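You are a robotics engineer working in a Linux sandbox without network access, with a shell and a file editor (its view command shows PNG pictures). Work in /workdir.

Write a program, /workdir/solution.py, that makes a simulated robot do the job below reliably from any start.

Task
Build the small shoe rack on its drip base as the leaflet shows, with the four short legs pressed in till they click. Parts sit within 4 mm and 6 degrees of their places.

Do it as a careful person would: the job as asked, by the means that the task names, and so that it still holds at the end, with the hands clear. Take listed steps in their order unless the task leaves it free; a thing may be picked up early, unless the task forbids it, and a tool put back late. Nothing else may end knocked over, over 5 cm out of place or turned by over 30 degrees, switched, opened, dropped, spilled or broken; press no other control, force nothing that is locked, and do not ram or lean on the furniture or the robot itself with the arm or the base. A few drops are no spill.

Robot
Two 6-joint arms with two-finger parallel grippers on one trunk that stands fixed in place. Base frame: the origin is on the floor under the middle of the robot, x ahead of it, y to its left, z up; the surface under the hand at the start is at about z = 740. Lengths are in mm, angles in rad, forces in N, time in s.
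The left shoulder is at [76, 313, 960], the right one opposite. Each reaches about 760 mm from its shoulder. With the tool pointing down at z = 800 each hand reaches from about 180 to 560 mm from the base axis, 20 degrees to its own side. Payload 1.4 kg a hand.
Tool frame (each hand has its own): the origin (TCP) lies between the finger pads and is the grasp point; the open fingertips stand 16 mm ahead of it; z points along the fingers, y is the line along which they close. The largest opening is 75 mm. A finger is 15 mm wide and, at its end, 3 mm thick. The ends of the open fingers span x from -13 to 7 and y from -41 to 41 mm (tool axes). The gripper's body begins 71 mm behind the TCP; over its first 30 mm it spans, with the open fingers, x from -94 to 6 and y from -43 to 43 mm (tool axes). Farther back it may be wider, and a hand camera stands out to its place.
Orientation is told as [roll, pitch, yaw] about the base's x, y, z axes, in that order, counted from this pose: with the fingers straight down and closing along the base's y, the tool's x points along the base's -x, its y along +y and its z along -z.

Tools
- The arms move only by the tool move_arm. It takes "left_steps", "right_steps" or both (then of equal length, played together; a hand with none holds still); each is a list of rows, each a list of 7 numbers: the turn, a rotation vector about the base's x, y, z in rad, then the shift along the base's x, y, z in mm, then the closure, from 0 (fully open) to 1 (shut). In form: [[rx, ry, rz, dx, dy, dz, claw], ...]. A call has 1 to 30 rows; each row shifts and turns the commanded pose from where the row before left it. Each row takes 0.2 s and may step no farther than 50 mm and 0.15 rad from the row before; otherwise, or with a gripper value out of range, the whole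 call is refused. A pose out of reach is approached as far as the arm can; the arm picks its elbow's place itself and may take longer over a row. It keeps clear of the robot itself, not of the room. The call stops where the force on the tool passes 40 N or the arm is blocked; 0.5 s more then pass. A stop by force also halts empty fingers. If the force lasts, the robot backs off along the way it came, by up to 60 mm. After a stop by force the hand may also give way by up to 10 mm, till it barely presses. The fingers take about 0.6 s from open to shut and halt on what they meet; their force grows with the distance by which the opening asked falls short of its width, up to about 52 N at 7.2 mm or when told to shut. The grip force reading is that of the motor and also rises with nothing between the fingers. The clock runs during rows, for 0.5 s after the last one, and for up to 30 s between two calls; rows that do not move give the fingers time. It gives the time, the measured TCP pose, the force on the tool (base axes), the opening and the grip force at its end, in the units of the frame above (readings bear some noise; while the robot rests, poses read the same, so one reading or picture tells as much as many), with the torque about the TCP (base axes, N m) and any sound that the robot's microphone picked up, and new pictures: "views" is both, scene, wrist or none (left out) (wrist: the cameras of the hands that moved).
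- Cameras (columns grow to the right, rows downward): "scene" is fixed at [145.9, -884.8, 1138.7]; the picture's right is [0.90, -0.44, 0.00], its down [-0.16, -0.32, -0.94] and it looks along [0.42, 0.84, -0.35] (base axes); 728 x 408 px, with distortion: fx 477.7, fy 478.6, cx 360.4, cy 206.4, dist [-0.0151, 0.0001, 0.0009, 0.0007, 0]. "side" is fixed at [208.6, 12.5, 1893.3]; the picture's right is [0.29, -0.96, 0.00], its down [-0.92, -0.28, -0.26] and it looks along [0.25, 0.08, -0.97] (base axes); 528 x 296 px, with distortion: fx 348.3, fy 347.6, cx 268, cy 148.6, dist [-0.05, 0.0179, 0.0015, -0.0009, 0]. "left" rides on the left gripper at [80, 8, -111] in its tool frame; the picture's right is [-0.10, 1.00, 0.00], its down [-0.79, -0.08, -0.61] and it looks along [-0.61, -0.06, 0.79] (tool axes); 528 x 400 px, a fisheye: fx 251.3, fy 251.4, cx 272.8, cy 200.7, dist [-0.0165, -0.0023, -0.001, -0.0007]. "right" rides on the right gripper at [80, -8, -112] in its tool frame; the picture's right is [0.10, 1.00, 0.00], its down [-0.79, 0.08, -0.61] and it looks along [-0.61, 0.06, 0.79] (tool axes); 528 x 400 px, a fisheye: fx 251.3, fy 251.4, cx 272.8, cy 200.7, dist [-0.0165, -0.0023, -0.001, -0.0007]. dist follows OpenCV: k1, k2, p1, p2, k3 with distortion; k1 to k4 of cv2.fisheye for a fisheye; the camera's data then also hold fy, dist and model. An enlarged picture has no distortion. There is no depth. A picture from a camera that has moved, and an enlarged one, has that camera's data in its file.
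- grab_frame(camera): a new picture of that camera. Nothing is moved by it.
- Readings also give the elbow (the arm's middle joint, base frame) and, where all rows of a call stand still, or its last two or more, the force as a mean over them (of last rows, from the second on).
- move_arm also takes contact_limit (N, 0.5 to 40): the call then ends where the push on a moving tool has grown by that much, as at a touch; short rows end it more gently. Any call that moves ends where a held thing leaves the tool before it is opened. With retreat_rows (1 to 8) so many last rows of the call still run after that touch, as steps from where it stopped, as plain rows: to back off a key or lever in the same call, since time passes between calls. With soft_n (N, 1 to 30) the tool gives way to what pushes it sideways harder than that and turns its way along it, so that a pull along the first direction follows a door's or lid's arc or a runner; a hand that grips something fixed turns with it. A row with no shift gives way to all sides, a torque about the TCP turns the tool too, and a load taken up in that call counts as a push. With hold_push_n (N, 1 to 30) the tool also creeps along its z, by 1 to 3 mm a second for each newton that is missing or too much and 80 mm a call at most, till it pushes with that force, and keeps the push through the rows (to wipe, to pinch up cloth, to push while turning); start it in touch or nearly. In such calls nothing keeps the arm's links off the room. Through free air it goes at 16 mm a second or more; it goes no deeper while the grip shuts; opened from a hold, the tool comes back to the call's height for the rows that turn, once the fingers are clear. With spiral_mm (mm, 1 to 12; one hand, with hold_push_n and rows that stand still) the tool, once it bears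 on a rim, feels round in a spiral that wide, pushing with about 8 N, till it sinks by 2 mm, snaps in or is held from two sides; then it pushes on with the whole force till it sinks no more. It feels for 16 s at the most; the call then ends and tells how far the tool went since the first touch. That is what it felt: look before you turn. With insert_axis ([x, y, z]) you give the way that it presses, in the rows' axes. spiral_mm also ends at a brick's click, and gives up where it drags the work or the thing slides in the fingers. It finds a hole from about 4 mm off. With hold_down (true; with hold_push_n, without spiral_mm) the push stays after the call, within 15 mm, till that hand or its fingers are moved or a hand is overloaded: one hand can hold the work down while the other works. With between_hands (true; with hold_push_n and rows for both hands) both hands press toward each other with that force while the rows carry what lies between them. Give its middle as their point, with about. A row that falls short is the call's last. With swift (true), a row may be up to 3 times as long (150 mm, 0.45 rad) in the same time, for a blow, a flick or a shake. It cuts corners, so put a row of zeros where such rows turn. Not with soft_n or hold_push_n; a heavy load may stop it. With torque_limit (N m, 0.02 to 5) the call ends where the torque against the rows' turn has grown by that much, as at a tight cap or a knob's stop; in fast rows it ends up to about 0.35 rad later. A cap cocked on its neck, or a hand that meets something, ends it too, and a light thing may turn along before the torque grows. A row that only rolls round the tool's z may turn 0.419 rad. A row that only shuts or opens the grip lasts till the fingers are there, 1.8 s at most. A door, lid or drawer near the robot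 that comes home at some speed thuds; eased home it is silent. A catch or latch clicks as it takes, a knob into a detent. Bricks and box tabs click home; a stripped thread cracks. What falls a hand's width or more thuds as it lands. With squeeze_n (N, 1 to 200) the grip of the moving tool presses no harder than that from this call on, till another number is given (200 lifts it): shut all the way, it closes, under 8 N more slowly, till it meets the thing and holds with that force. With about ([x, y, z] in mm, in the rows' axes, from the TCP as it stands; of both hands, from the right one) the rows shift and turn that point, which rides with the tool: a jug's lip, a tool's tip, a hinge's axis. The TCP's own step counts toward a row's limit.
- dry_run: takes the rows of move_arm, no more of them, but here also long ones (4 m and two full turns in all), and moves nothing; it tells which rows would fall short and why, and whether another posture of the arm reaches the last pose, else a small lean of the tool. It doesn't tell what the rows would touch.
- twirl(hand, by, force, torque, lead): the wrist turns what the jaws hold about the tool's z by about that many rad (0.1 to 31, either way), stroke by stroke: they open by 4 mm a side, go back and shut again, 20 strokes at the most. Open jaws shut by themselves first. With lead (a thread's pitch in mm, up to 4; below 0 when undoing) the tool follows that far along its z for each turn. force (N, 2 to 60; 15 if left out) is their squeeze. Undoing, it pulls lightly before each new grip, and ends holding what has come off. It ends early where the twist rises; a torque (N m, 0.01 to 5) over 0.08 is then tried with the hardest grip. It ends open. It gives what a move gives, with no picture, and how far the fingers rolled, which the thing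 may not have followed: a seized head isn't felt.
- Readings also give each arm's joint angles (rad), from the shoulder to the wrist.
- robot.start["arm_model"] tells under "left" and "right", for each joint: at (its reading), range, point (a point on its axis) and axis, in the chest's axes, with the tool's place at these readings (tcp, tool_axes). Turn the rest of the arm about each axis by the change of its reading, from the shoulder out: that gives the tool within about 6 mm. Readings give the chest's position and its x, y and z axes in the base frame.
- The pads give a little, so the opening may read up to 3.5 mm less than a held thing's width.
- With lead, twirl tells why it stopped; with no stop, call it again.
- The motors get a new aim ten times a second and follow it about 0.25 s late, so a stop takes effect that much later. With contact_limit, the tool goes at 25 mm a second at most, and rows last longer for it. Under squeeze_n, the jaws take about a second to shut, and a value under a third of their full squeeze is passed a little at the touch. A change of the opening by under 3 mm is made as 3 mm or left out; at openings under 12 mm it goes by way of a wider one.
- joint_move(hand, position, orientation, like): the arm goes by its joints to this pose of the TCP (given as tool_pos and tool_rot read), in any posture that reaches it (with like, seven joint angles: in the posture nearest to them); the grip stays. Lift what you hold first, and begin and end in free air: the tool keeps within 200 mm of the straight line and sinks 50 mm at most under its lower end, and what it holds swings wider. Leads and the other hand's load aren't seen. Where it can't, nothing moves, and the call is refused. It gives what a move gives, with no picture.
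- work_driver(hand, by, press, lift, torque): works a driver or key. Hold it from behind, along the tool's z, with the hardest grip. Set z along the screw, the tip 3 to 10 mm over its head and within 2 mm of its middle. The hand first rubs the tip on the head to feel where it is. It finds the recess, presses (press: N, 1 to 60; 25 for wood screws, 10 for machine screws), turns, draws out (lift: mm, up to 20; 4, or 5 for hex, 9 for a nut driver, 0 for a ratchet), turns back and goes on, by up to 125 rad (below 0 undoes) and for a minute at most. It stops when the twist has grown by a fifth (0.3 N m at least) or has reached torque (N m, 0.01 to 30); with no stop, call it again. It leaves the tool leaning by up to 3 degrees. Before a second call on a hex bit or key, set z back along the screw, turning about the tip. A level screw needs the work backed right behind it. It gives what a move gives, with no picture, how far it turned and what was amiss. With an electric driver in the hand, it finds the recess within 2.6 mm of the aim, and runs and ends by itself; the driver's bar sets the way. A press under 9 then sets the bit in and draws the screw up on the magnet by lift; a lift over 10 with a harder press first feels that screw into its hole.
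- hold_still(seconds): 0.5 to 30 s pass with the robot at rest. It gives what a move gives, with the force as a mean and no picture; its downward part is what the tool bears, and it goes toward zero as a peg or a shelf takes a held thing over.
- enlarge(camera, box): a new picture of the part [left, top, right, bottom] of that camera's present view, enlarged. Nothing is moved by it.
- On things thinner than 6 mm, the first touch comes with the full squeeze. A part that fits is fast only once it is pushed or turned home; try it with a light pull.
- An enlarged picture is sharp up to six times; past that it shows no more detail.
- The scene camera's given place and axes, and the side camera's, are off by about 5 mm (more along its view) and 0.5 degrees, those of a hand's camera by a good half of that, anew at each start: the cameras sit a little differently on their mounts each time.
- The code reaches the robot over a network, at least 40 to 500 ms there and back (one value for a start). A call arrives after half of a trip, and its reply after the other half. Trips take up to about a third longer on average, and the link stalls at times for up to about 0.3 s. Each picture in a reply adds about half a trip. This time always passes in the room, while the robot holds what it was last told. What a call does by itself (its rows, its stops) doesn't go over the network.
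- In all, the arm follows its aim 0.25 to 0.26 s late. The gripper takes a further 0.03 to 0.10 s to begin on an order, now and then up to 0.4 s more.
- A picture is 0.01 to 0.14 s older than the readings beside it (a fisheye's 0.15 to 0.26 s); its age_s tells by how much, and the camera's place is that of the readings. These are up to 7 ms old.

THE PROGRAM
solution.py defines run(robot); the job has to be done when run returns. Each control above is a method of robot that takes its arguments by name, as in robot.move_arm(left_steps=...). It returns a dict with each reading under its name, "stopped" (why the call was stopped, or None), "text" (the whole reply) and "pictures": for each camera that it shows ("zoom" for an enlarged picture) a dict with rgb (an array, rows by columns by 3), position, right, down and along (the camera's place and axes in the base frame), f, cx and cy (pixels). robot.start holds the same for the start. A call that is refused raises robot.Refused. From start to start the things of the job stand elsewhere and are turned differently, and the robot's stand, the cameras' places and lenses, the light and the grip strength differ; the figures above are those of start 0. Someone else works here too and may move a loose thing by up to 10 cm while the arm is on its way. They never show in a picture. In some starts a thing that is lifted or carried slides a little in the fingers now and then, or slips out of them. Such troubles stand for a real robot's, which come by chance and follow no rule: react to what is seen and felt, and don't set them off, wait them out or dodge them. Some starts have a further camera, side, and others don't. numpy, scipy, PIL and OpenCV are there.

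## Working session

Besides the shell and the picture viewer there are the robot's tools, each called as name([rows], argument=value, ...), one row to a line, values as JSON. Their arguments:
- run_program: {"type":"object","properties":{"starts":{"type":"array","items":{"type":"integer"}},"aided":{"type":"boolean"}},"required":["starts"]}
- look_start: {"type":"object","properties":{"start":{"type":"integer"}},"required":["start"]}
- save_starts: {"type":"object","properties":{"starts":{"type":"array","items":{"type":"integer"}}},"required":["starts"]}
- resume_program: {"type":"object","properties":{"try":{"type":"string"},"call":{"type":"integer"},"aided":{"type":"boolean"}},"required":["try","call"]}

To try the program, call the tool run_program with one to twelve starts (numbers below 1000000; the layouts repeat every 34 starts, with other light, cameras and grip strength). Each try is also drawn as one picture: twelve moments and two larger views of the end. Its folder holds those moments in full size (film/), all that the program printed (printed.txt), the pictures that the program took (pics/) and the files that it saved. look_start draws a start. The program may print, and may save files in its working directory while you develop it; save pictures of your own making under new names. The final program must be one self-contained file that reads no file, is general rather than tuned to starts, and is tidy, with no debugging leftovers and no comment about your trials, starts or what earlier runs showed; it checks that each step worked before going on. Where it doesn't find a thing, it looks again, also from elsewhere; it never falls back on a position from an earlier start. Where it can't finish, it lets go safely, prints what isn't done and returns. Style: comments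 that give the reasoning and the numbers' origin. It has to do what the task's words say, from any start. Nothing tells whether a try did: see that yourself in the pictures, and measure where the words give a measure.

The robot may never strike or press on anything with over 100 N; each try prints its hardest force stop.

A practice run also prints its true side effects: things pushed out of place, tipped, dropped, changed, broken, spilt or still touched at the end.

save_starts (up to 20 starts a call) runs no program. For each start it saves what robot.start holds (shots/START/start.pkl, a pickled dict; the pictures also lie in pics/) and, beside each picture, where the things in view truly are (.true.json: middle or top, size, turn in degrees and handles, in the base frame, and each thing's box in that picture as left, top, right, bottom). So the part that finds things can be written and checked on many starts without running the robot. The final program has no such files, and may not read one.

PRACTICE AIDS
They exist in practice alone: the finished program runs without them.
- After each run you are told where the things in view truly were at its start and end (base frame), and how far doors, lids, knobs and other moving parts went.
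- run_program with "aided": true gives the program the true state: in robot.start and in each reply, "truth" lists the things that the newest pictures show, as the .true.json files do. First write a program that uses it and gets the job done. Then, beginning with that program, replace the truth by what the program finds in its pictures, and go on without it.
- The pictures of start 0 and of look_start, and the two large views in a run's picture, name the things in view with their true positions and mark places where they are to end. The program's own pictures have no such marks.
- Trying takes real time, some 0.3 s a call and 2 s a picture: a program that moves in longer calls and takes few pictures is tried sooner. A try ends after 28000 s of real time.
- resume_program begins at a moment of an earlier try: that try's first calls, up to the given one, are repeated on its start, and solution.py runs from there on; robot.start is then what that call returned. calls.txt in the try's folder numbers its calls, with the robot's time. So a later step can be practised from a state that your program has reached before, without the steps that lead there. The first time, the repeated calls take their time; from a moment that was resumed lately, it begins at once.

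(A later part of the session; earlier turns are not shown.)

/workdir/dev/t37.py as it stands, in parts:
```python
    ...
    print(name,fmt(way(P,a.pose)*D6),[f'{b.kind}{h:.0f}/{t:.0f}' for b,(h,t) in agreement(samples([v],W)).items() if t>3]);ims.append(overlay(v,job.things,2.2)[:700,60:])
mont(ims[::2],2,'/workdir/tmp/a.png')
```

run_program(starts=[65,37,49,59,40,43], aided=true)

```text
start 65: the program ran to its end; ended at 404 s after 163 calls; force stops 0; side effects: tr leg3 is still touched; picture: runs/025_start65/film.png
truly, at the start (base frame, mm): drip base middle [607.0, -27.0, 754.0], turned 179.0 degrees; long post middle [621.0, 454.0, 811.0], turned -79.0 degrees; long post middle [630.0, 408.0, 811.0], turned -79.0 degrees; long post middle [638.0, 363.0, 811.0], turned -79.0 degrees; long post middle [647.0, 317.0, 811.0], turned -79.0 degrees; side bar middle [577.0, 205.0, 762.0], turned 85.0 degrees; side bar middle [324.0, 76.0, 762.0], turned -20.0 degrees; shelf rod middle [475.0, -239.0, 763.0], turned 1.0 degrees; shelf rod middle [476.0, -277.0, 763.0], turned 1.0 degrees; shelf rod middle [477.0, -315.0, 763.0], turned 1.0 degrees; side bar middle [398.0, 105.0, 762.0], turned 180.0 degrees; side bar middle [479.0, -178.0, 762.0], turned -87.0 degrees; shelf rod middle [478.0, -353.0, 763.0], turned 1.0 degrees; shelf rod middle [478.0, -391.0, 763.0], turned 1.0 degrees; shelf rod middle [479.0, -429.0, 763.0], turned 1.0 degrees; hoop handle middle [511.0, 363.0, 784.0], turned 11.0 degrees
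truly, at the end (base frame, mm): drip base middle [535.0, 53.0, 754.0], turned 153.0 degrees; long post middle [620.0, 453.0, 811.0], turned -79.0 degrees; long post middle [629.0, 407.0, 811.0], turned -79.0 degrees; long post middle [637.0, 361.0, 811.0], turned -79.0 degrees; long post middle [646.0, 316.0, 811.0], turned -79.0 degrees; side bar middle [577.0, 205.0, 762.0], turned 85.0 degrees; side bar middle [339.0, 225.0, 762.0], turned -29.0 degrees; shelf rod middle [475.0, -239.0, 763.0], turned 1.0 degrees; shelf rod middle [476.0, -277.0, 763.0], turned 1.0 degrees; shelf rod middle [477.0, -315.0, 763.0], turned 1.0 degrees; side bar middle [325.0, -124.0, 762.0], turned -179.0 degrees; side bar middle [479.0, -178.0, 762.0], turned -87.0 degrees; shelf rod middle [478.0, -353.0, 763.0], turned 1.0 degrees; shelf rod middle [478.0, -391.0, 763.0], turned 1.0 degrees; shelf rod middle [479.0, -429.0, 763.0], turned 1.0 degrees; hoop handle middle [510.0, 361.0, 784.0], turned 11.0 degrees
                                                                                                                                                                                                                                                                                                                                                                                                                                                                                                                                                                                                                                                                                                                                                                                                                                                                                                                                                                                                                                                                                                                                                                                                                                                                                                                                                                                                                                     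                                                                                                                                                                                                                                                                                                                                                                                                                                                                                                                                                                                                                                                                                                                                                                                                                                                                                                                                                                                                                                                                                                                        Trouble("the base isn't where it was")

start 37: the program ran to its end; ended at 305 s after 115 calls; force stops 0; side effects: none; picture: runs/025_start37/film.png
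truly, at the start (base frame, mm): drip base middle [700.0, -23.0, 754.0], turned -81.0 degrees; long post middle [647.0, 401.0, 811.0], turned -76.0 degrees; long post middle [658.0, 356.0, 811.0], turned -76.0 degrees; long post middle [669.0, 311.0, 811.0], turned -76.0 degrees; long post middle [680.0, 265.0, 811.0], turned -76.0 degrees; side bar middle [454.0, 72.0, 762.0], turned 0.0 degrees; side bar middle [438.0, -122.0, 762.0], turned -180.0 degrees; shelf rod middle [525.0, -308.0, 763.0], turned -2.0 degrees; shelf rod middle [524.0, -346.0, 763.0], turned -2.0 degrees; shelf rod middle [523.0, -384.0, 763.0], turned -2.0 degrees; side bar middle [517.0, 43.0, 762.0], turned 175.0 degrees; side bar middle [500.0, -168.0, 762.0], turned 162.0 degrees; shelf rod middle [522.0, -422.0, 763.0], turned -2.0 degrees; shelf rod middle [521.0, -460.0, 763.0], turned -2.0 degrees; shelf rod middle [520.0, -498.0, 763.0], turned -2.0 degrees; hoop handle middle [542.0, 303.0, 784.0], turned 14.0 degrees
truly, at the end (base frame, mm): drip base middle [657.0, -21.0, 754.0], turned -76.0 degrees; long post middle [647.0, 401.0, 811.0], turned -76.0 degrees; long post middle [658.0, 356.0, 811.0], turned -76.0 degrees; long post middle [669.0, 311.0, 811.0], turned -76.0 degrees; long post middle [680.0, 265.0, 811.0], turned -76.0 degrees; side bar middle [454.0, 72.0, 762.0], turned 0.0 degrees; side bar middle [438.0, -122.0, 762.0], turned -180.0 degrees; shelf rod middle [525.0, -308.0, 763.0], turned -2.0 degrees; shelf rod middle [524.0, -346.0, 763.0], turned -2.0 degrees; shelf rod middle [523.0, -384.0, 763.0], turned -2.0 degrees; side bar middle [404.0, 47.0, 762.0], turned 180.0 degrees; side bar middle [500.0, -168.0, 762.0], turned 162.0 degrees; shelf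 rod middle [522.0, -422.0, 763.0], turned -2.0 degrees; shelf rod middle [521.0, -460.0, 763.0], turned -2.0 degrees; shelf rod middle [520.0, -498.0, 763.0], turned -2.0 degrees; hoop handle middle [542.0, 303.0, 784.0], turned 14.0 degrees
                                                                                                                                                                                                                                                                                                                                                                                                                                                                                                                                                                                                                                                                                                                                                                                                                                                                                                                                                                                                                                                                                                                                                                                                                                                                                                                                                                                                                                                                                                                                                                                                                                                                                                                                                                                                                                                                                                                                                                                                                                                                                                                                                                                                                                             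                                                                                                                                                                                                                                                                                                       Trouble('no hand can bring a leg to its place')

start 49: the program ran to its end; ended at 248 s after 75 calls; force stops 0; side effects: none; picture: runs/025_start49/film.png
truly, at the start (base frame, mm): drip base middle [510.0, -65.0, 754.0], turned -87.0 degrees; long post middle [558.0, 391.0, 811.0], turned -97.0 degrees; long post middle [552.0, 345.0, 811.0], turned -97.0 degrees; long post middle [546.0, 299.0, 811.0], turned -97.0 degrees; long post middle [541.0, 252.0, 811.0], turned -97.0 degrees; side bar middle [274.0, 89.0, 762.0], turned -15.0 degrees; side bar middle [269.0, -164.0, 762.0], turned -176.0 degrees; shelf rod middle [513.0, -331.0, 763.0], turned 14.0 degrees; shelf rod middle [522.0, -368.0, 763.0], turned 14.0 degrees; shelf rod middle [531.0, -405.0, 763.0], turned 14.0 degrees; side bar middle [348.0, 68.0, 762.0], turned 172.0 degrees; side bar middle [345.0, -152.0, 762.0], turned 7.0 degrees; shelf rod middle [540.0, -442.0, 763.0], turned 14.0 degrees; shelf rod middle [549.0, -479.0, 763.0], turned 14.0 degrees; shelf rod middle [559.0, -515.0, 763.0], turned 14.0 degrees; hoop handle middle [425.0, 337.0, 784.0], turned -7.0 degrees
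truly, at the end (base frame, mm): drip base middle [510.0, -65.0, 754.0], turned -87.0 degrees; long post middle [558.0, 391.0, 811.0], turned -97.0 degrees; long post middle [552.0, 345.0, 811.0], turned -97.0 degrees; long post middle [546.0, 299.0, 811.0], turned -97.0 degrees; long post middle [541.0, 252.0, 811.0], turned -97.0 degrees; side bar middle [274.0, 89.0, 762.0], turned -15.0 degrees; side bar middle [269.0, -164.0, 762.0], turned -176.0 degrees; shelf rod middle [513.0, -331.0, 763.0], turned 14.0 degrees; shelf rod middle [522.0, -368.0, 763.0], turned 14.0 degrees; shelf rod middle [531.0, -405.0, 763.0], turned 14.0 degrees; side bar middle [348.0, 68.0, 762.0], turned 172.0 degrees; side bar middle [345.0, -152.0, 762.0], turned 7.0 degrees; shelf rod middle [540.0, -442.0, 763.0], turned 14.0 degrees; shelf rod middle [549.0, -479.0, 763.0], turned 14.0 degrees; shelf rod middle [559.0, -515.0, 763.0], turned 14.0 degrees; hoop handle middle [425.0, 337.0, 784.0], turned -7.0 degrees
                                                                                                                                                                                                                                                                                                                                                                                                                                                                                                                                                                                                                                                                                                                                                                                                                                                                                                                                                                                                                                                                                                                                                                                                                                                                                                                                                                                                                                 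                                                                                                                                                                                                                                                                                                                                                                                                                                                                                                                                                                                                                                                                                                                                                                                                                                                                                                                                                                                                                                                                                                                                 Trouble("the bar can't be found")

start 59: the program ran to its end; ended at 520 s after 200 calls; force stops 0; side effects: none; picture: runs/025_start59/film.png
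truly, at the start (base frame, mm): drip base middle [441.0, -11.0, 754.0], turned -94.0 degrees; long post middle [576.0, 413.0, 811.0], turned -95.0 degrees; long post middle [572.0, 367.0, 811.0], turned -95.0 degrees; long post middle [568.0, 320.0, 811.0], turned -95.0 degrees; long post middle [563.0, 274.0, 811.0], turned -95.0 degrees; side bar middle [226.0, 160.0, 762.0], turned -6.0 degrees; side bar middle [231.0, -130.0, 762.0], turned 176.0 degrees; shelf rod middle [427.0, -278.0, 763.0], turned -2.0 degrees; shelf rod middle [426.0, -316.0, 763.0], turned -2.0 degrees; shelf rod middle [424.0, -354.0, 763.0], turned -2.0 degrees; side bar middle [291.0, 111.0, 762.0], turned 173.0 degrees; side bar middle [292.0, -156.0, 762.0], turned 10.0 degrees; shelf rod middle [423.0, -392.0, 763.0], turned -2.0 degrees; shelf rod middle [422.0, -430.0, 763.0], turned -2.0 degrees; shelf rod middle [421.0, -468.0, 763.0], turned -2.0 degrees; hoop handle middle [445.0, 355.0, 784.0], turned -5.0 degrees
truly, at the end (base frame, mm): drip base middle [441.0, -11.0, 754.0], turned -94.0 degrees; long post middle [576.0, 413.0, 811.0], turned -95.0 degrees; long post middle [572.0, 367.0, 811.0], turned -95.0 degrees; long post middle [568.0, 320.0, 811.0], turned -95.0 degrees; long post middle [563.0, 274.0, 811.0], turned -95.0 degrees; side bar middle [226.0, 160.0, 762.0], turned -6.0 degrees; side bar middle [231.0, -130.0, 762.0], turned 176.0 degrees; shelf rod middle [427.0, -278.0, 763.0], turned -2.0 degrees; shelf rod middle [426.0, -316.0, 763.0], turned -2.0 degrees; shelf rod middle [424.0, -354.0, 763.0], turned -2.0 degrees; side bar middle [291.0, 111.0, 762.0], turned 173.0 degrees; side bar middle [292.0, -156.0, 762.0], turned 10.0 degrees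; shelf rod middle [423.0, -392.0, 763.0], turned -2.0 degrees; shelf rod middle [422.0, -430.0, 763.0], turned -2.0 degrees; shelf rod middle [421.0, -468.0, 763.0], turned -2.0 degrees; hoop handle middle [445.0, 355.0, 784.0], turned -5.0 degrees
                                                                                                                                                                                                                                                                                                                                                                                                                                                                                                                                                                                                                                                                                                                                                                                                                                                                                                                                                                                                                                                                                                                                                                                                                                                                                                                                                                                                                                                                                                                                                                                                                                                                                                                                                                                                                                                                                                                                                                                                                                                                                                                                                                                                                                      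                                                                                                                                                                                                                                                                                                                        Trouble("the leg isn't where it was")

start 40: the program ran to its end; ended at 1709 s after 728 calls; force stops 0; side effects: none; picture: runs/025_start40/film.png
truly, at the start (base frame, mm): drip base middle [573.0, -33.0, 754.0], turned 104.0 degrees; long post middle [612.0, 340.0, 811.0], turned -115.0 degrees; long post middle [593.0, 298.0, 811.0], turned -115.0 degrees; long post middle [573.0, 256.0, 811.0], turned -115.0 degrees; long post middle [553.0, 214.0, 811.0], turned -115.0 degrees; side bar middle [375.0, 53.0, 762.0], turned 13.0 degrees; side bar middle [327.0, -188.0, 762.0], turned 177.0 degrees; shelf rod middle [562.0, -280.0, 763.0], turned 2.0 degrees; shelf rod middle [563.0, -318.0, 763.0], turned 2.0 degrees; shelf rod middle [564.0, -356.0, 763.0], turned 2.0 degrees; side bar middle [315.0, 134.0, 762.0], turned -1.0 degrees; side bar middle [371.0, -200.0, 762.0], turned -1.0 degrees; shelf rod middle [565.0, -394.0, 763.0], turned 2.0 degrees; shelf rod middle [566.0, -432.0, 763.0], turned 2.0 degrees; shelf rod middle [567.0, -469.0, 763.0], turned 2.0 degrees; hoop handle middle [470.0, 330.0, 784.0], turned -25.0 degrees
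truly, at the end (base frame, mm): drip base middle [573.0, -33.0, 754.0], turned 104.0 degrees; long post middle [469.0, 101.0, 877.0], turned -136.0 degrees; long post middle [542.0, -201.0, 877.0], turned 160.0 degrees; long post middle [605.0, 134.0, 877.0], turned -137.0 degrees; long post middle [678.0, -167.0, 877.0], turned -134.0 degrees; side bar middle [537.0, 118.0, 810.0], turned -76.0 degrees; side bar middle [610.0, -184.0, 810.0], turned 104.0 degrees; shelf rod middle [574.0, -33.0, 817.0], turned 104.0 degrees; shelf rod middle [613.0, -24.0, 817.0], turned 104.0 degrees; shelf rod middle [574.0, -34.0, 951.0], turned 104.0 degrees; side bar middle [610.0, -184.0, 944.0], turned 104.0 degrees; side bar middle [537.0, 118.0, 944.0], turned -77.0 degrees; shelf rod middle [535.0, -41.0, 951.0], turned 103.0 degrees; shelf rod middle [535.0, -43.0, 817.0], turned 104.0 degrees; shelf rod middle [613.0, -23.0, 951.0], turned 104.0 degrees; hoop handle middle [610.0, -184.0, 984.0], turned -76.0 degrees
                                                                                                                                                                                                                                                                                                                                                                                                                                                                                                                                                                                                                                                                                                                                                                                                                                                                                                                                                                                                                                                                                                                                                                                                                                                                                                                                                                                                                       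                                                                                                                                                                                                                                                                                                                                                                                                                                                                                                                                                                                                                                                                                                                                                                                                                                                                                                                                                                                                                                                                                                                                                                        DONE

start 43: the program ran to its end; ended at 1352 s after 557 calls; force stops 0; side effects: none; picture: runs/025_start43/film.png
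truly, at the start (base frame, mm): drip base middle [584.0, 23.0, 754.0], turned -91.0 degrees; long post middle [697.0, 423.0, 811.0], turned -90.0 degrees; long post middle [697.0, 376.0, 811.0], turned -90.0 degrees; long post middle [697.0, 329.0, 811.0], turned -90.0 degrees; long post middle [697.0, 283.0, 811.0], turned -90.0 degrees; side bar middle [341.0, 227.0, 762.0], turned 4.0 degrees; side bar middle [331.0, -37.0, 762.0], turned -168.0 degrees; shelf rod middle [481.0, -237.0, 763.0], turned 6.0 degrees; shelf rod middle [485.0, -275.0, 763.0], turned 6.0 degrees; shelf rod middle [489.0, -313.0, 763.0], turned 6.0 degrees; side bar middle [388.0, 174.0, 762.0], turned 178.0 degrees; side bar middle [401.0, -55.0, 762.0], turned -5.0 degrees; shelf rod middle [494.0, -350.0, 763.0], turned 6.0 degrees; shelf rod middle [498.0, -388.0, 763.0], turned 6.0 degrees; shelf rod middle [502.0, -426.0, 763.0], turned 6.0 degrees; hoop handle middle [572.0, 352.0, 784.0], turned 0.0 degrees
truly, at the end (base frame, mm): drip base middle [585.0, 23.0, 754.0], turned -91.0 degrees; long post middle [652.0, -134.0, 877.0], turned -84.0 degrees; long post middle [512.0, -131.0, 877.0], turned -136.0 degrees; long post middle [658.0, 176.0, 877.0], turned -106.0 degrees; long post middle [518.0, 179.0, 877.0], turned -106.0 degrees; side bar middle [588.0, 178.0, 944.0], turned -91.0 degrees; side bar middle [588.0, 178.0, 810.0], turned -91.0 degrees; shelf rod middle [585.0, 22.0, 817.0], turned 89.0 degrees; shelf rod middle [625.0, 23.0, 817.0], turned 89.0 degrees; shelf rod middle [489.0, -312.0, 763.0], turned 6.0 degrees; side bar middle [533.0, -64.0, 767.0], turned 112.0 degrees; side bar middle [582.0, -132.0, 810.0], turned 89.0 degrees; shelf rod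 middle [493.0, -350.0, 763.0], turned 6.0 degrees; shelf rod middle [545.0, 24.0, 817.0], turned 89.0 degrees; shelf rod middle [502.0, -426.0, 763.0], turned 6.0 degrees; hoop handle middle [572.0, 352.0, 784.0], turned 0.0 degrees
                                                                                                                                                                                                                                                                                                                                                                                                                                                                                                                                                                                                                                                                                                                                                                                                                                                                                                                                                                                                                                                                                                                                                                                                                                                                                                                                                                                                                                                                                                                                                                                                                                                                                                                                                                                                                                                                                                                                                                                                                                                                                                                                                                                                                                                      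                                                                                                                                                                                                                                                                                               ValueError('min() iterable argument is empty')
```

```bash
cd /workdir; for s in 65 37 49 59; do echo "#### $s"; grep -E "^==|TROUBLE|PLACED|!!|vs truth|look[0-9]|scout" runs/025_start$s/printed.txt | cut -c1-200 | awk 'length>0' | head -${N:-48} | tail -40; done
```

```text
#### 65
   vs truth base [1.3 -4.0] -0.6
   vs truth leaflet [13.7 -9.5] -3.1
   vs truth bar [6.5 -3.4] -1.1
   vs truth bar [0.5 -2.9] -0.6
   vs truth holder [6.8 -3.7] -0.6
   vs truth bar [3.3 -1.1] -0.7
   vs truth bar [2.7 -0.3] -0.3
   vs truth rest [-1.8 -3.0] -0.5
== restage bar cost 1.2 right [ 0.  0. 27.] z[ 0.    0.64 -0.77] -> [342. 225.] -30
  [29] look9 x2 r[1.0 -2.9 -1.9 -0.9 -0.3 -0.4] bar:0.62[-1.1 -0.2 0.0 0.0 0.0 -0.3] base:0.62[0.2 -0.1 0.0 0.0 0.0 -0.0] 1.7s
  [37] look10 x1 r[2.2 0.2 -3.4 -0.0 0.0 -0.1] base:-1.00[0.0 0.0 0.0 0.0 0.0 0.0] held 0.78[-0.3 -0.0 0.4 -0.0 0.0 -0.0] 1.5s
  [43] look11 x1 r[-0.1 -0.2 -0.9 -0.1 0.0 -0.0] bar:0.75[0.5 0.5 0.0 0.0 0.0 0.0] base:-1.00[0.0 0.0 0.0 0.0 0.0 0.0] 1.6s
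== restage bar cost 1.4 left [ 0.  0. 27.] z[ 0.    0.34 -0.94] -> [371. 425.] -30
  [48] look12 x2 l[-2.3 0.1 -2.1 0.1 0.0 -0.3] bar:-0.64[0.3 -0.0 0.0 0.0 0.0 0.0] base:0.81[-0.1 0.0 0.0 0.0 0.0 0.1] 4.0s
TROUBLE the bar isn't where it was
  [53] scout13 l [-9.1 -2.1 -5.5 -0.1 -0.1 -0.1] known ['base', 'leaflet', 'bar', 'bar', 'holder', 'bar', 'rest'] cpu 46
  [56] scout14 l [0.4 -0.3 0.3 -0.4 -0.2 -0.1] known ['base', 'leaflet', 'bar', 'bar', 'holder', 'bar', 'rest', 'bar'] cpu 50
== restage bar cost 2.8 right [ 0.  0. 27.] z[ 0.   -0.5  -0.87] -> [ 323. -125.] 180
  [60] look15 x1 r[-0.3 -0.6 0.8 0.1 0.0 0.1] bar:0.62[0.3 0.2 0.0 0.0 0.0 0.0] base:0.62[0.1 0.1 0.0 0.0 0.0 -0.1] 0.7s
  [67] look16 x1 r[-0.9 -0.3 0.5 0.0 0.1 0.1] base:0.81[0.0 0.1 0.0 0.0 0.0 -0.0] held 0.75[-0.1 0.1 0.6 0.1 -0.2 0.1] 0.9s
  [73] look17 x1 r[-0.3 -0.1 0.2 0.0 -0.1 -0.0] bar:0.46[-0.8 0.3 0.0 0.0 0.0 -0.1] base:0.69[-0.0 0.1 0.0 0.0 0.0 -0.0] 0.8s
== drag cost 0.8 right [-158.  -73.   34.] z[ 0.38  0.32 -0.87] -> [528.  19.] -41
  [76] look18 x1 r[0.7 0.3 2.0 0.2 0.0 0.1] base:0.81[0.1 -0.2 0.0 0.0 0.0 -0.0] 1.2s
  [89] look19 x1 r[1.5 0.1 -0.9 -0.0 -0.1 -0.1] base:-0.18[-1.7 12.9 0.0 0.0 0.0 -1.8] 2.9s
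== leg cost 2.3 right [ 0.  0. 42.] z[ 0.87  0.   -0.5 ] 
  [92] look20 x1 r[1.0 -0.1 0.7 -0.1 0.1 0.2] holder:0.81[0.2 -0.1 0.0 0.0 0.0 -0.0] leg:0.82[0.2 -0.1 0.0 -0.1 -0.1 -0.0] base:-0.03[-2.9 -5.7 0.0 0.0 0.0 2.8] 1.0s
  [107] look21 x3 r[0.3 1.0 2.2 0.3 -0.2 -0.0] l[-21.4 -30.6 -6.1 -5.2 -3.0 -6.1] base:-0.11[1.1 0.4 0.0 0.0 0.0 0.1] held 0.21[-1.8 -0.0 0.1 0.0 -0.6 -0.0] 3.6s
TROUBLE the leg doesn't show in the fingers
== leg cost 0.8 right [ 0.  0. 42.] z[ 0.87  0.   -0.5 ] 
  [115] look22 x3 r[0.6 0.3 1.7 0.1 -0.1 -0.3] l[-20.5 -23.8 -3.0 -5.8 -3.6 -5.4] base:-0.13[1.4 0.8 0.0 0.0 0.0 -0.3] held 0.12[-2.1 -0.0 0.7 0.0 -0.8 -0.0] 3.7s
TROUBLE the leg doesn't show in the fingers
== leg cost 0.8 right [ 0.  0. 42.] z[ 0.87  0.   -0.5 ] 
  [123] look23 x3 r[1.3 -0.3 2.4 -0.0 -0.2 -0.3] l[-13.6 -18.6 -2.3 -7.2 -2.5 -5.8] base:-0.09[0.7 3.0 0.0 0.0 0.0 -0.5] held 0.11[-2.3 -0.0 1.2 0.0 -1.0 -0.0] 4.8s
TROUBLE the leg doesn't show in the fingers
== leg cost 0.8 right [ 0.  0. 42.] z[ 0.87  0.   -0.5 ] 
  [131] look24 x3 r[0.9 -0.7 2.7 0.1 -0.1 0.1] l[-15.0 -20.3 -3.1 -7.3 -2.7 -5.7] base:-0.10[-2.5 -0.3 0.0 0.0 0.0 -0.3] held 0.14[-2.6 -0.0 1.6 0.0 -1.2 -0.0] 4.9s
TROUBLE the leg doesn't show in the fingers
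== leg cost 0.8 right [ 0.  0. 42.] z[ 0.87  0.   -0.5 ] 
  [139] look25 x3 r[1.0 -0.4 1.7 0.2 -0.1 -0.4] l[-15.8 -16.1 -2.3 -7.5 -2.9 -5.0] base:-0.11[0.6 0.7 0.0 0.0 0.0 0.2] held 0.13[-2.7 0.0 1.8 -0.0 -1.3 0.0] 5.1s
TROUBLE the leg doesn't show in the fingers
#### 37
  [29] scout9 r [-1.4 -1.4 0.2 -0.2 0.2 -0.0] known ['base', 'bar', 'rest', 'bar', 'bar', 'leaflet', 'holder', 'bar'] cpu 39
   vs truth base [0.1 4.8] -0.0
   vs truth bar [0.7 4.2] 0.4
   vs truth rest [0.1 2.6] 0.8
   vs truth bar [0.4 3.3] 0.9
   vs truth bar [1.7 3.3] 0.6
   vs truth leaflet [-3.0 9.2] 0.3
   vs truth holder [-1.2 6.1] 0.2
   vs truth bar [1.2 2.4] 0.3
== restage bar cost 1.4 left [ 0.  0. 27.] z[ 0.    0.5  -0.87] -> [477. 425.] -75
  [34] look10 x2 l[1.5 2.1 -0.8 -0.1 -0.5 0.2] bar:0.35[0.3 0.6 0.0 0.0 0.0 -0.0] base:0.81[0.0 -0.2 0.0 0.0 0.0 -0.0] 3.1s
TROUBLE the bar isn't where it was
  [39] scout11 l [-0.2 -0.2 -0.5 0.1 0.0 -0.1] known ['base', 'rest', 'bar', 'bar', 'leaflet', 'holder', 'bar'] cpu 46
  [41] scout12 r [2.4 1.1 -0.3 -0.4 -0.2 -0.0] known ['base', 'rest', 'bar', 'bar', 'leaflet', 'holder', 'bar'] cpu 49
  [44] scout13 l [-1.7 0.9 -2.7 0.5 0.6 0.2] known ['base', 'rest', 'bar', 'bar', 'leaflet', 'holder', 'bar', 'bar'] cpu 52
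== restage bar cost 3.2 right [ 0.  0. 27.] z[ 0.   -0.5  -0.87] -> [403.  50.] 180
  [50] look14 x2 r[0.6 -2.3 -3.0 -0.4 0.2 -0.2] bar:0.72[0.3 0.5 0.0 0.0 0.0 0.2] base:0.64[0.1 -0.2 0.0 0.0 0.0 -0.0] 1.9s
  [57] look15 x1 r[-1.1 -1.4 0.1 -0.0 0.2 -0.1] base:0.69[-0.0 -0.0 0.0 0.0 0.0 -0.0] held 0.80[0.7 0.0 0.6 0.0 0.3 0.1] 0.8s
  [63] look16 x1 r[-0.7 -0.1 -0.3 -0.0 0.1 0.1] bar:0.40[-0.1 -0.2 0.0 0.0 0.0 0.1] base:0.64[-0.1 -0.1 0.0 0.0 0.0 -0.0] 1.7s
== drag cost 0.8 left [158.  73.  34.] z[-0.38 -0.32 -0.87] -> [641. -43.] 99
  [67] look17 x1 l[1.6 2.2 1.0 0.2 0.3 -0.1] base:0.77[-0.1 0.4 0.0 0.0 0.0 -0.1] 1.9s
TROUBLE the base stands elsewhere than it seemed
== drag cost 0.7 left [159.  74.  33.] z[-0.49 -0.41 -0.77] -> [640. -26.] 97
  [85] look18 x2 l[0.1 0.4 0.9 0.1 0.0 -0.1] base:0.72[0.1 -0.4 0.0 0.0 0.0 0.1] 1.8s
TROUBLE the base stands elsewhere than it seemed
== leg cost inf left [ 0.  0. 51.] z[-0.87  0.   -0.5 ] 
TROUBLE no hand can bring a leg to its place
== leg cost inf left [ 0.  0. 51.] z[-0.87  0.   -0.5 ] 
TROUBLE no hand can bring a leg to its place
== leg cost inf left [ 0.  0. 51.] z[-0.87  0.   -0.5 ] 
TROUBLE no hand can bring a leg to its place
== leg cost inf left [ 0.  0. 51.] z[-0.87  0.   -0.5 ] 
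TROUBLE no hand can bring a leg to its place
== leg cost inf left [ 0.  0. 51.] z[-0.87  0.   -0.5 ] 
TROUBLE no hand can bring a leg to its place
== leg cost inf left [ 0.  0. 51.] z[-0.87  0.   -0.5 ] 
TROUBLE no hand can bring a leg to its place
== leg cost inf left [ 0.  0. 51.] z[-0.87  0.   -0.5 ] 
TROUBLE no hand can bring a leg to its place
== leg cost inf left [ 0.  0. 51.] z[-0.87  0.   -0.5 ] 
#### 49
  [3] scout1 l [-0.5 -0.8 -2.3 0.2 -0.5 -0.1] known ['base'] cpu 2
  [6] scout2 r [-3.0 -3.6 2.7 1.8 0.6 -2.6] known ['base'] cpu 7
  [9] scout3 l [-1.7 0.8 -1.9 -0.4 0.6 -1.0] known ['base', 'leaflet', 'bar'] cpu 12
  [11] scout4 r [-3.9 -7.8 -0.2 1.4 -2.2 -0.3] known ['base', 'leaflet', 'bar', 'rest'] cpu 16
  [13] scout5 l [2.8 -2.9 2.1 0.1 -0.3 0.2] known ['base', 'leaflet', 'bar', 'rest', 'holder'] cpu 19
  [16] scout6 r [0.3 0.4 1.8 0.1 -0.4 -0.7] known ['base', 'leaflet', 'bar', 'rest', 'holder'] cpu 22
  [19] scout7 r [0.6 0.8 4.9 0.2 1.3 0.5] known ['base', 'leaflet', 'bar', 'rest', 'holder', 'bar'] cpu 24
  [22] scout8 l [1.4 0.8 0.5 0.1 -0.1 0.3] known ['base', 'leaflet', 'bar', 'rest', 'holder', 'bar', 'bar'] cpu 27
  [25] scout9 r [-1.2 -0.6 -0.5 -0.2 -0.7 -0.4] known ['base', 'leaflet', 'bar', 'rest', 'holder', 'bar', 'bar'] cpu 30
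  [27] scout10 l [4.2 0.5 -0.8 -0.6 -0.3 0.1] known ['base', 'leaflet', 'bar', 'rest', 'holder', 'bar', 'bar'] cpu 32
  [29] scout11 r [-1.1 -2.2 1.0 0.0 0.3 0.1] known ['base', 'leaflet', 'bar', 'rest', 'holder', 'bar', 'bar'] cpu 33
  [31] scout12 l [2.7 -0.5 -1.0 0.2 0.7 -0.1] known ['base', 'leaflet', 'bar', 'rest', 'holder', 'bar', 'bar'] cpu 35
  [33] scout13 r [-2.7 -1.8 0.3 0.5 0.1 0.0] known ['base', 'leaflet', 'bar', 'rest', 'holder', 'bar', 'bar'] cpu 37
  [35] scout14 l [4.3 2.2 2.4 -0.6 0.1 0.0] known ['base', 'leaflet', 'bar', 'rest', 'holder', 'bar', 'bar'] cpu 39
  [38] scout15 r [1.9 -1.7 -6.3 -0.2 0.0 0.3] known ['base', 'leaflet', 'bar', 'rest', 'holder', 'bar', 'bar'] cpu 41
  [40] scout16 l [0.1 1.0 1.3 -0.3 0.3 0.0] known ['base', 'leaflet', 'bar', 'rest', 'holder', 'bar', 'bar'] cpu 43
  [42] scout17 r [-2.6 1.5 1.0 0.4 -0.2 -0.0] known ['base', 'leaflet', 'bar', 'rest', 'holder', 'bar', 'bar'] cpu 45
  [44] scout18 l [-0.1 -0.3 -2.2 0.1 0.2 0.3] known ['base', 'leaflet', 'bar', 'rest', 'holder', 'bar', 'bar'] cpu 46
  [46] scout19 r [1.2 0.2 1.4 0.2 0.0 -0.1] known ['base', 'leaflet', 'bar', 'rest', 'holder', 'bar', 'bar'] cpu 47
  [48] scout20 l [-0.3 -0.1 -2.0 0.1 -0.2 -0.1] known ['base', 'leaflet', 'bar', 'rest', 'holder', 'bar', 'bar'] cpu 49
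  [50] scout21 r [-1.5 -0.4 0.1 0.1 -0.1 0.1] known ['base', 'leaflet', 'bar', 'rest', 'holder', 'bar', 'bar'] cpu 51
  [52] scout22 l [1.7 0.2 0.4 -0.2 -0.2 0.1] known ['base', 'leaflet', 'bar', 'rest', 'holder', 'bar', 'bar'] cpu 53
  [55] scout23 r [2.0 -0.4 -0.7 0.2 -0.0 -0.1] known ['base', 'leaflet', 'bar', 'rest', 'holder', 'bar', 'bar'] cpu 55
  [57] scout24 l [0.5 1.9 1.8 -0.5 0.2 -0.0] known ['base', 'leaflet', 'bar', 'rest', 'holder', 'bar', 'bar'] cpu 57
  [59] scout25 r [0.1 0.3 1.5 -0.2 0.2 -0.0] known ['base', 'leaflet', 'bar', 'rest', 'holder', 'bar', 'bar'] cpu 59
  [61] scout26 l [0.2 -1.3 0.6 0.5 0.2 -0.0] known ['base', 'leaflet', 'bar', 'rest', 'holder', 'bar', 'bar'] cpu 60
  [63] scout27 r [-1.0 -0.0 -1.2 0.2 -0.3 -0.0] known ['base', 'leaflet', 'bar', 'rest', 'holder', 'bar', 'bar'] cpu 63
  [65] scout28 l [-0.0 -0.5 1.9 -1.0 0.2 0.0] known ['base', 'leaflet', 'bar', 'rest', 'holder', 'bar', 'bar'] cpu 64
  [67] scout29 r [-0.5 -0.7 0.8 0.3 0.0 0.0] known ['base', 'leaflet', 'bar', 'rest', 'holder', 'bar', 'bar'] cpu 66
  [69] scout30 l [0.1 0.5 0.7 0.1 0.1 0.2] known ['base', 'leaflet', 'bar', 'rest', 'holder', 'bar', 'bar'] cpu 68
  [71] scout31 r [-0.7 -0.2 2.0 -0.1 0.3 0.1] known ['base', 'leaflet', 'bar', 'rest', 'holder', 'bar', 'bar'] cpu 70
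  [73] scout32 l [-1.1 -0.8 0.9 -0.0 0.2 0.0] known ['base', 'leaflet', 'bar', 'rest', 'holder', 'bar', 'bar'] cpu 72
  [75] scout33 r [-0.0 -0.7 0.3 0.0 -0.2 0.1] known ['base', 'leaflet', 'bar', 'rest', 'holder', 'bar', 'bar'] cpu 74
#### 59
  [25] scout9 r [0.2 -1.8 0.6 0.2 0.1 0.1] known ['base', 'leaflet', 'holder', 'rest', 'bar', 'bar', 'bar'] cpu 27
  [28] scout10 r [2.2 -2.6 -2.1 -0.1 0.1 -0.1] known ['base', 'leaflet', 'holder', 'rest', 'bar', 'bar', 'bar', 'bar'] cpu 31
   vs truth base [-5.6 6.9] 1.2
   vs truth leaflet [-12.0 15.8] -0.7
   vs truth holder [-12.1 8.5] 0.8
   vs truth rest [1.2 4.5] 1.3
   vs truth bar [-8.8 7.0] 1.0
   vs truth bar [-10.0 4.5] 1.3
   vs truth bar [-3.0 2.8] 0.8
   vs truth bar [-3.0 2.8] 0.7
== leg cost 0.8 left [ 0.  0. 42.] z[ 0.64  0.   -0.77] 
  [32] look11 x1 l[0.7 -1.2 -1.1 -0.8 0.5 -0.7] holder:0.55[-0.4 0.2 0.0 0.0 0.0 -0.0] leg:0.66[-0.4 0.2 -0.0 -0.2 0.0 -0.0] base:0.79[-0.0 -0.0 0.0 0.0 0.0 -0.0] 0.8s
  [43] look12 x3 l[0.5 2.8 0.0 0.5 0.4 -0.1] r[-0.3 -1.2 -2.6 -0.3 0.3 0.3] base:0.67[0.1 -0.0 0.0 0.0 0.0 -0.0] held 0.49[-0.4 0.1 -1.4 -0.1 0.1 0.1] 3.0s
  [49] look13 x2 l[0.0 0.6 -0.5 -0.1 0.0 0.0] r[0.0 0.8 0.1 0.0 0.2 0.1] base:0.65[-0.0 -0.0 0.0 0.0 0.0 -0.0] held 0.65[-0.1 0.2 -1.3 -0.1 0.5 0.1] 1.7s
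   [55] !! heard: snap
== leg cost 1.0 left [ 0.  0. 42.] z[ 0.64  0.   -0.77] 
  [61] look14 x1 l[0.1 -0.9 -0.4 -0.1 -0.0 -0.1] holder:0.58[-0.3 0.6 0.0 0.0 0.0 -0.2] leg:0.63[-0.2 0.8 0.0 -0.2 -0.1 -0.2] base:0.74[0.0 -0.0 0.0 0.0 0.0 -0.0] 0.8s
  [72] look15 x3 l[-2.8 4.3 -4.8 0.7 0.0 -0.1] r[1.3 0.9 3.8 0.7 0.1 0.2] base:0.64[-0.7 -0.0 0.0 0.0 0.0 -0.0] held 0.57[-0.6 0.1 0.0 -0.1 -0.4 0.1] 2.6s
  [75] look16 x2 l[0.4 0.7 0.7 -0.0 -0.1 0.2] r[0.1 1.6 -2.3 -0.2 -0.0 -0.3] base:0.72[-0.3 0.1 0.0 0.0 0.0 -0.1] held 0.74[-0.4 0.1 -0.1 -0.1 -0.5 0.1] 1.4s
   [81] !! heard: snap
== leg cost 0.9 left [ 0.  0. 42.] z[ 0.5   0.   -0.87] 
  [87] look17 x1 l[0.2 -0.6 0.7 -0.1 -0.1 0.1] holder:0.56[0.1 -0.3 0.0 0.0 0.0 0.1] leg:0.66[0.1 -0.4 0.0 -0.1 0.0 0.1] base:0.83[0.1 0.0 0.0 0.0 0.0 -0.0] 0.7s
   [94] !! stopped in row 16 (left hand): the held thing left the tool; the commanded pose is now the measured one
TROUBLE the left arm was stopped: stopped in row 16 (left hand): the held thing left the tool; the commanded pose is now the measured one
== leg cost 1.4 left [ 0.  0. 42.] z[ 0.5   0.   -0.87] 
  [100] look18 x1 l[-1.2 0.2 -0.8 0.1 -0.0 -0.0] leg:0.33[3.8 15.9 0.0 -0.0 -0.0 0.0] base:0.81[0.1 0.0 0.0 0.0 0.0 0.1] 1.4s
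TROUBLE the leg isn't where it was
== leg cost 1.1 left [ 0.  0. 42.] z[ 0.5   0.   -0.87] 
  [104] look19 x1 l[0.5 -0.1 0.1 -0.0 -0.0 -0.0] holder:0.73[-0.4 0.3 0.0 0.0 0.0 0.2] leg:0.56[-0.2 0.1 0.0 0.0 0.0 0.2] base:0.83[-0.0 0.0 0.0 0.0 0.0 0.0] 0.8s
  [117] look20 x3 l[1.1 0.6 0.4 0.2 0.2 0.0] r[0.4 -0.6 -1.2 -0.3 0.1 0.1] base:0.53[0.1 0.2 0.0 0.0 0.0 0.1] held 0.74[0.7 0.0 -0.7 -0.0 0.2 0.0] 4.2s
   [124] !! heard: snap
== leg cost 0.9 left [ 0.  0. 42.] z[ 0.64  0.   -0.77] 
  [130] look21 x1 l[-0.1 0.3 0.9 0.1 0.0 0.0] leg:0.39[-2.2 -1.5 0.0 0.0 0.0 0.0] base:0.85[0.2 -0.1 0.0 0.0 0.0 -0.0] 0.8s
TROUBLE the fingers missed the leg
== leg cost 2.4 right [ 0.  0. 42.] z[ 0.64  0.   -0.77] 
  [141] look22 x1 r[-1.2 -1.1 -2.2 -0.2 0.1 0.2] leg:0.29[0.1 -10.0 0.0 -0.0 -0.0 0.0] base:0.71[0.1 0.1 0.0 0.0 0.0 0.1] 0.7s
TROUBLE the leg isn't where it was
== leg cost 4.2 left [ 0.  0. 42.] z[ 0.34  0.   -0.94] 
  [146] look23 x1 l[-0.7 0.0 0.7 0.1 -0.1 -0.0] leg:0.12[4.5 10.9 -0.0 -0.0 -0.0 0.0] base:0.82[0.1 0.0 0.0 0.0 0.0 0.0] 1.2s
TROUBLE the leg isn't where it was
```

```bash
cd /workdir; cat tmp/mont.py; cat > tmp/m.py <<'EOF'
import sys,cv2,numpy as np
fs=sys.argv[2:];n=int(sys.argv[1]);ims=[cv2.imread(f) for f in fs]
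H=min(600,1300//((len(ims)+n-1)//n));ims=[cv2.resize(i,(int(i.shape[1]*H/i.shape[0]),H),interpolation=cv2.INTER_AREA) for i in ims]
for i,f in zip(ims,fs): cv2.putText(i,f.replace('runs/','').replace('start','').replace('/ov/',' ')[-24:],(4,16),0,.55,(255,255,255),2)
rows=[np.hstack(ims[k:k+n]) for k in range(0,len(ims),n)];W=max(r.shape[1] for r in rows)
cv2.imwrite('/workdir/tmp/a.png',np.vstack([np.pad(r,((0,0),(0,W-r.shape[1]),(0,0))) for r in rows]))
EOF
R=runs/025_start; python3 tmp/m.py 3 ${R}65/ov/012_0.jpg ${R}65/ov/012_1.jpg ${R}65/ov/019_0.jpg ${R}37/ov/010_0.jpg ${R}37/ov/010_1.jpg ${R}37/ov/016_0.jpg
```

```text
import cv2, numpy as np, sys
def mont(files, cols, out, scale=1.0, labels=None):
    ims=[cv2.imread(f) if isinstance(f,str) else f for f in files]
    h=max(i.shape[0] for i in ims); w=max(i.shape[1] for i in ims)
    rows=(len(ims)+cols-1)//cols
    M=np.zeros((rows*h,cols*w,3),np.uint8)
    for k,i in enumerate(ims):
        i=i.copy()
        if labels: cv2.putText(i,str(labels[k]),(5,18),0,0.6,(0,255,255),2)
        M[(k//cols)*h:(k//cols)*h+i.shape[0],(k%cols)*w:(k%cols)*w+i.shape[1]]=i
    if scale!=1: M=cv2.resize(M,None,fx=scale,fy=scale,interpolation=cv2.INTER_AREA if scale<1 else cv2.INTER_CUBIC)
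    cv2.imwrite(out,M)
if __name__=='__main__':
    out=sys.argv[1]; cols=int(sys.argv[2]); sc=float(sys.argv[3])
    mont(sys.argv[4:],cols,out,sc,[f.split('/')[-1][:-4] for f in sys.argv[4:]])
```

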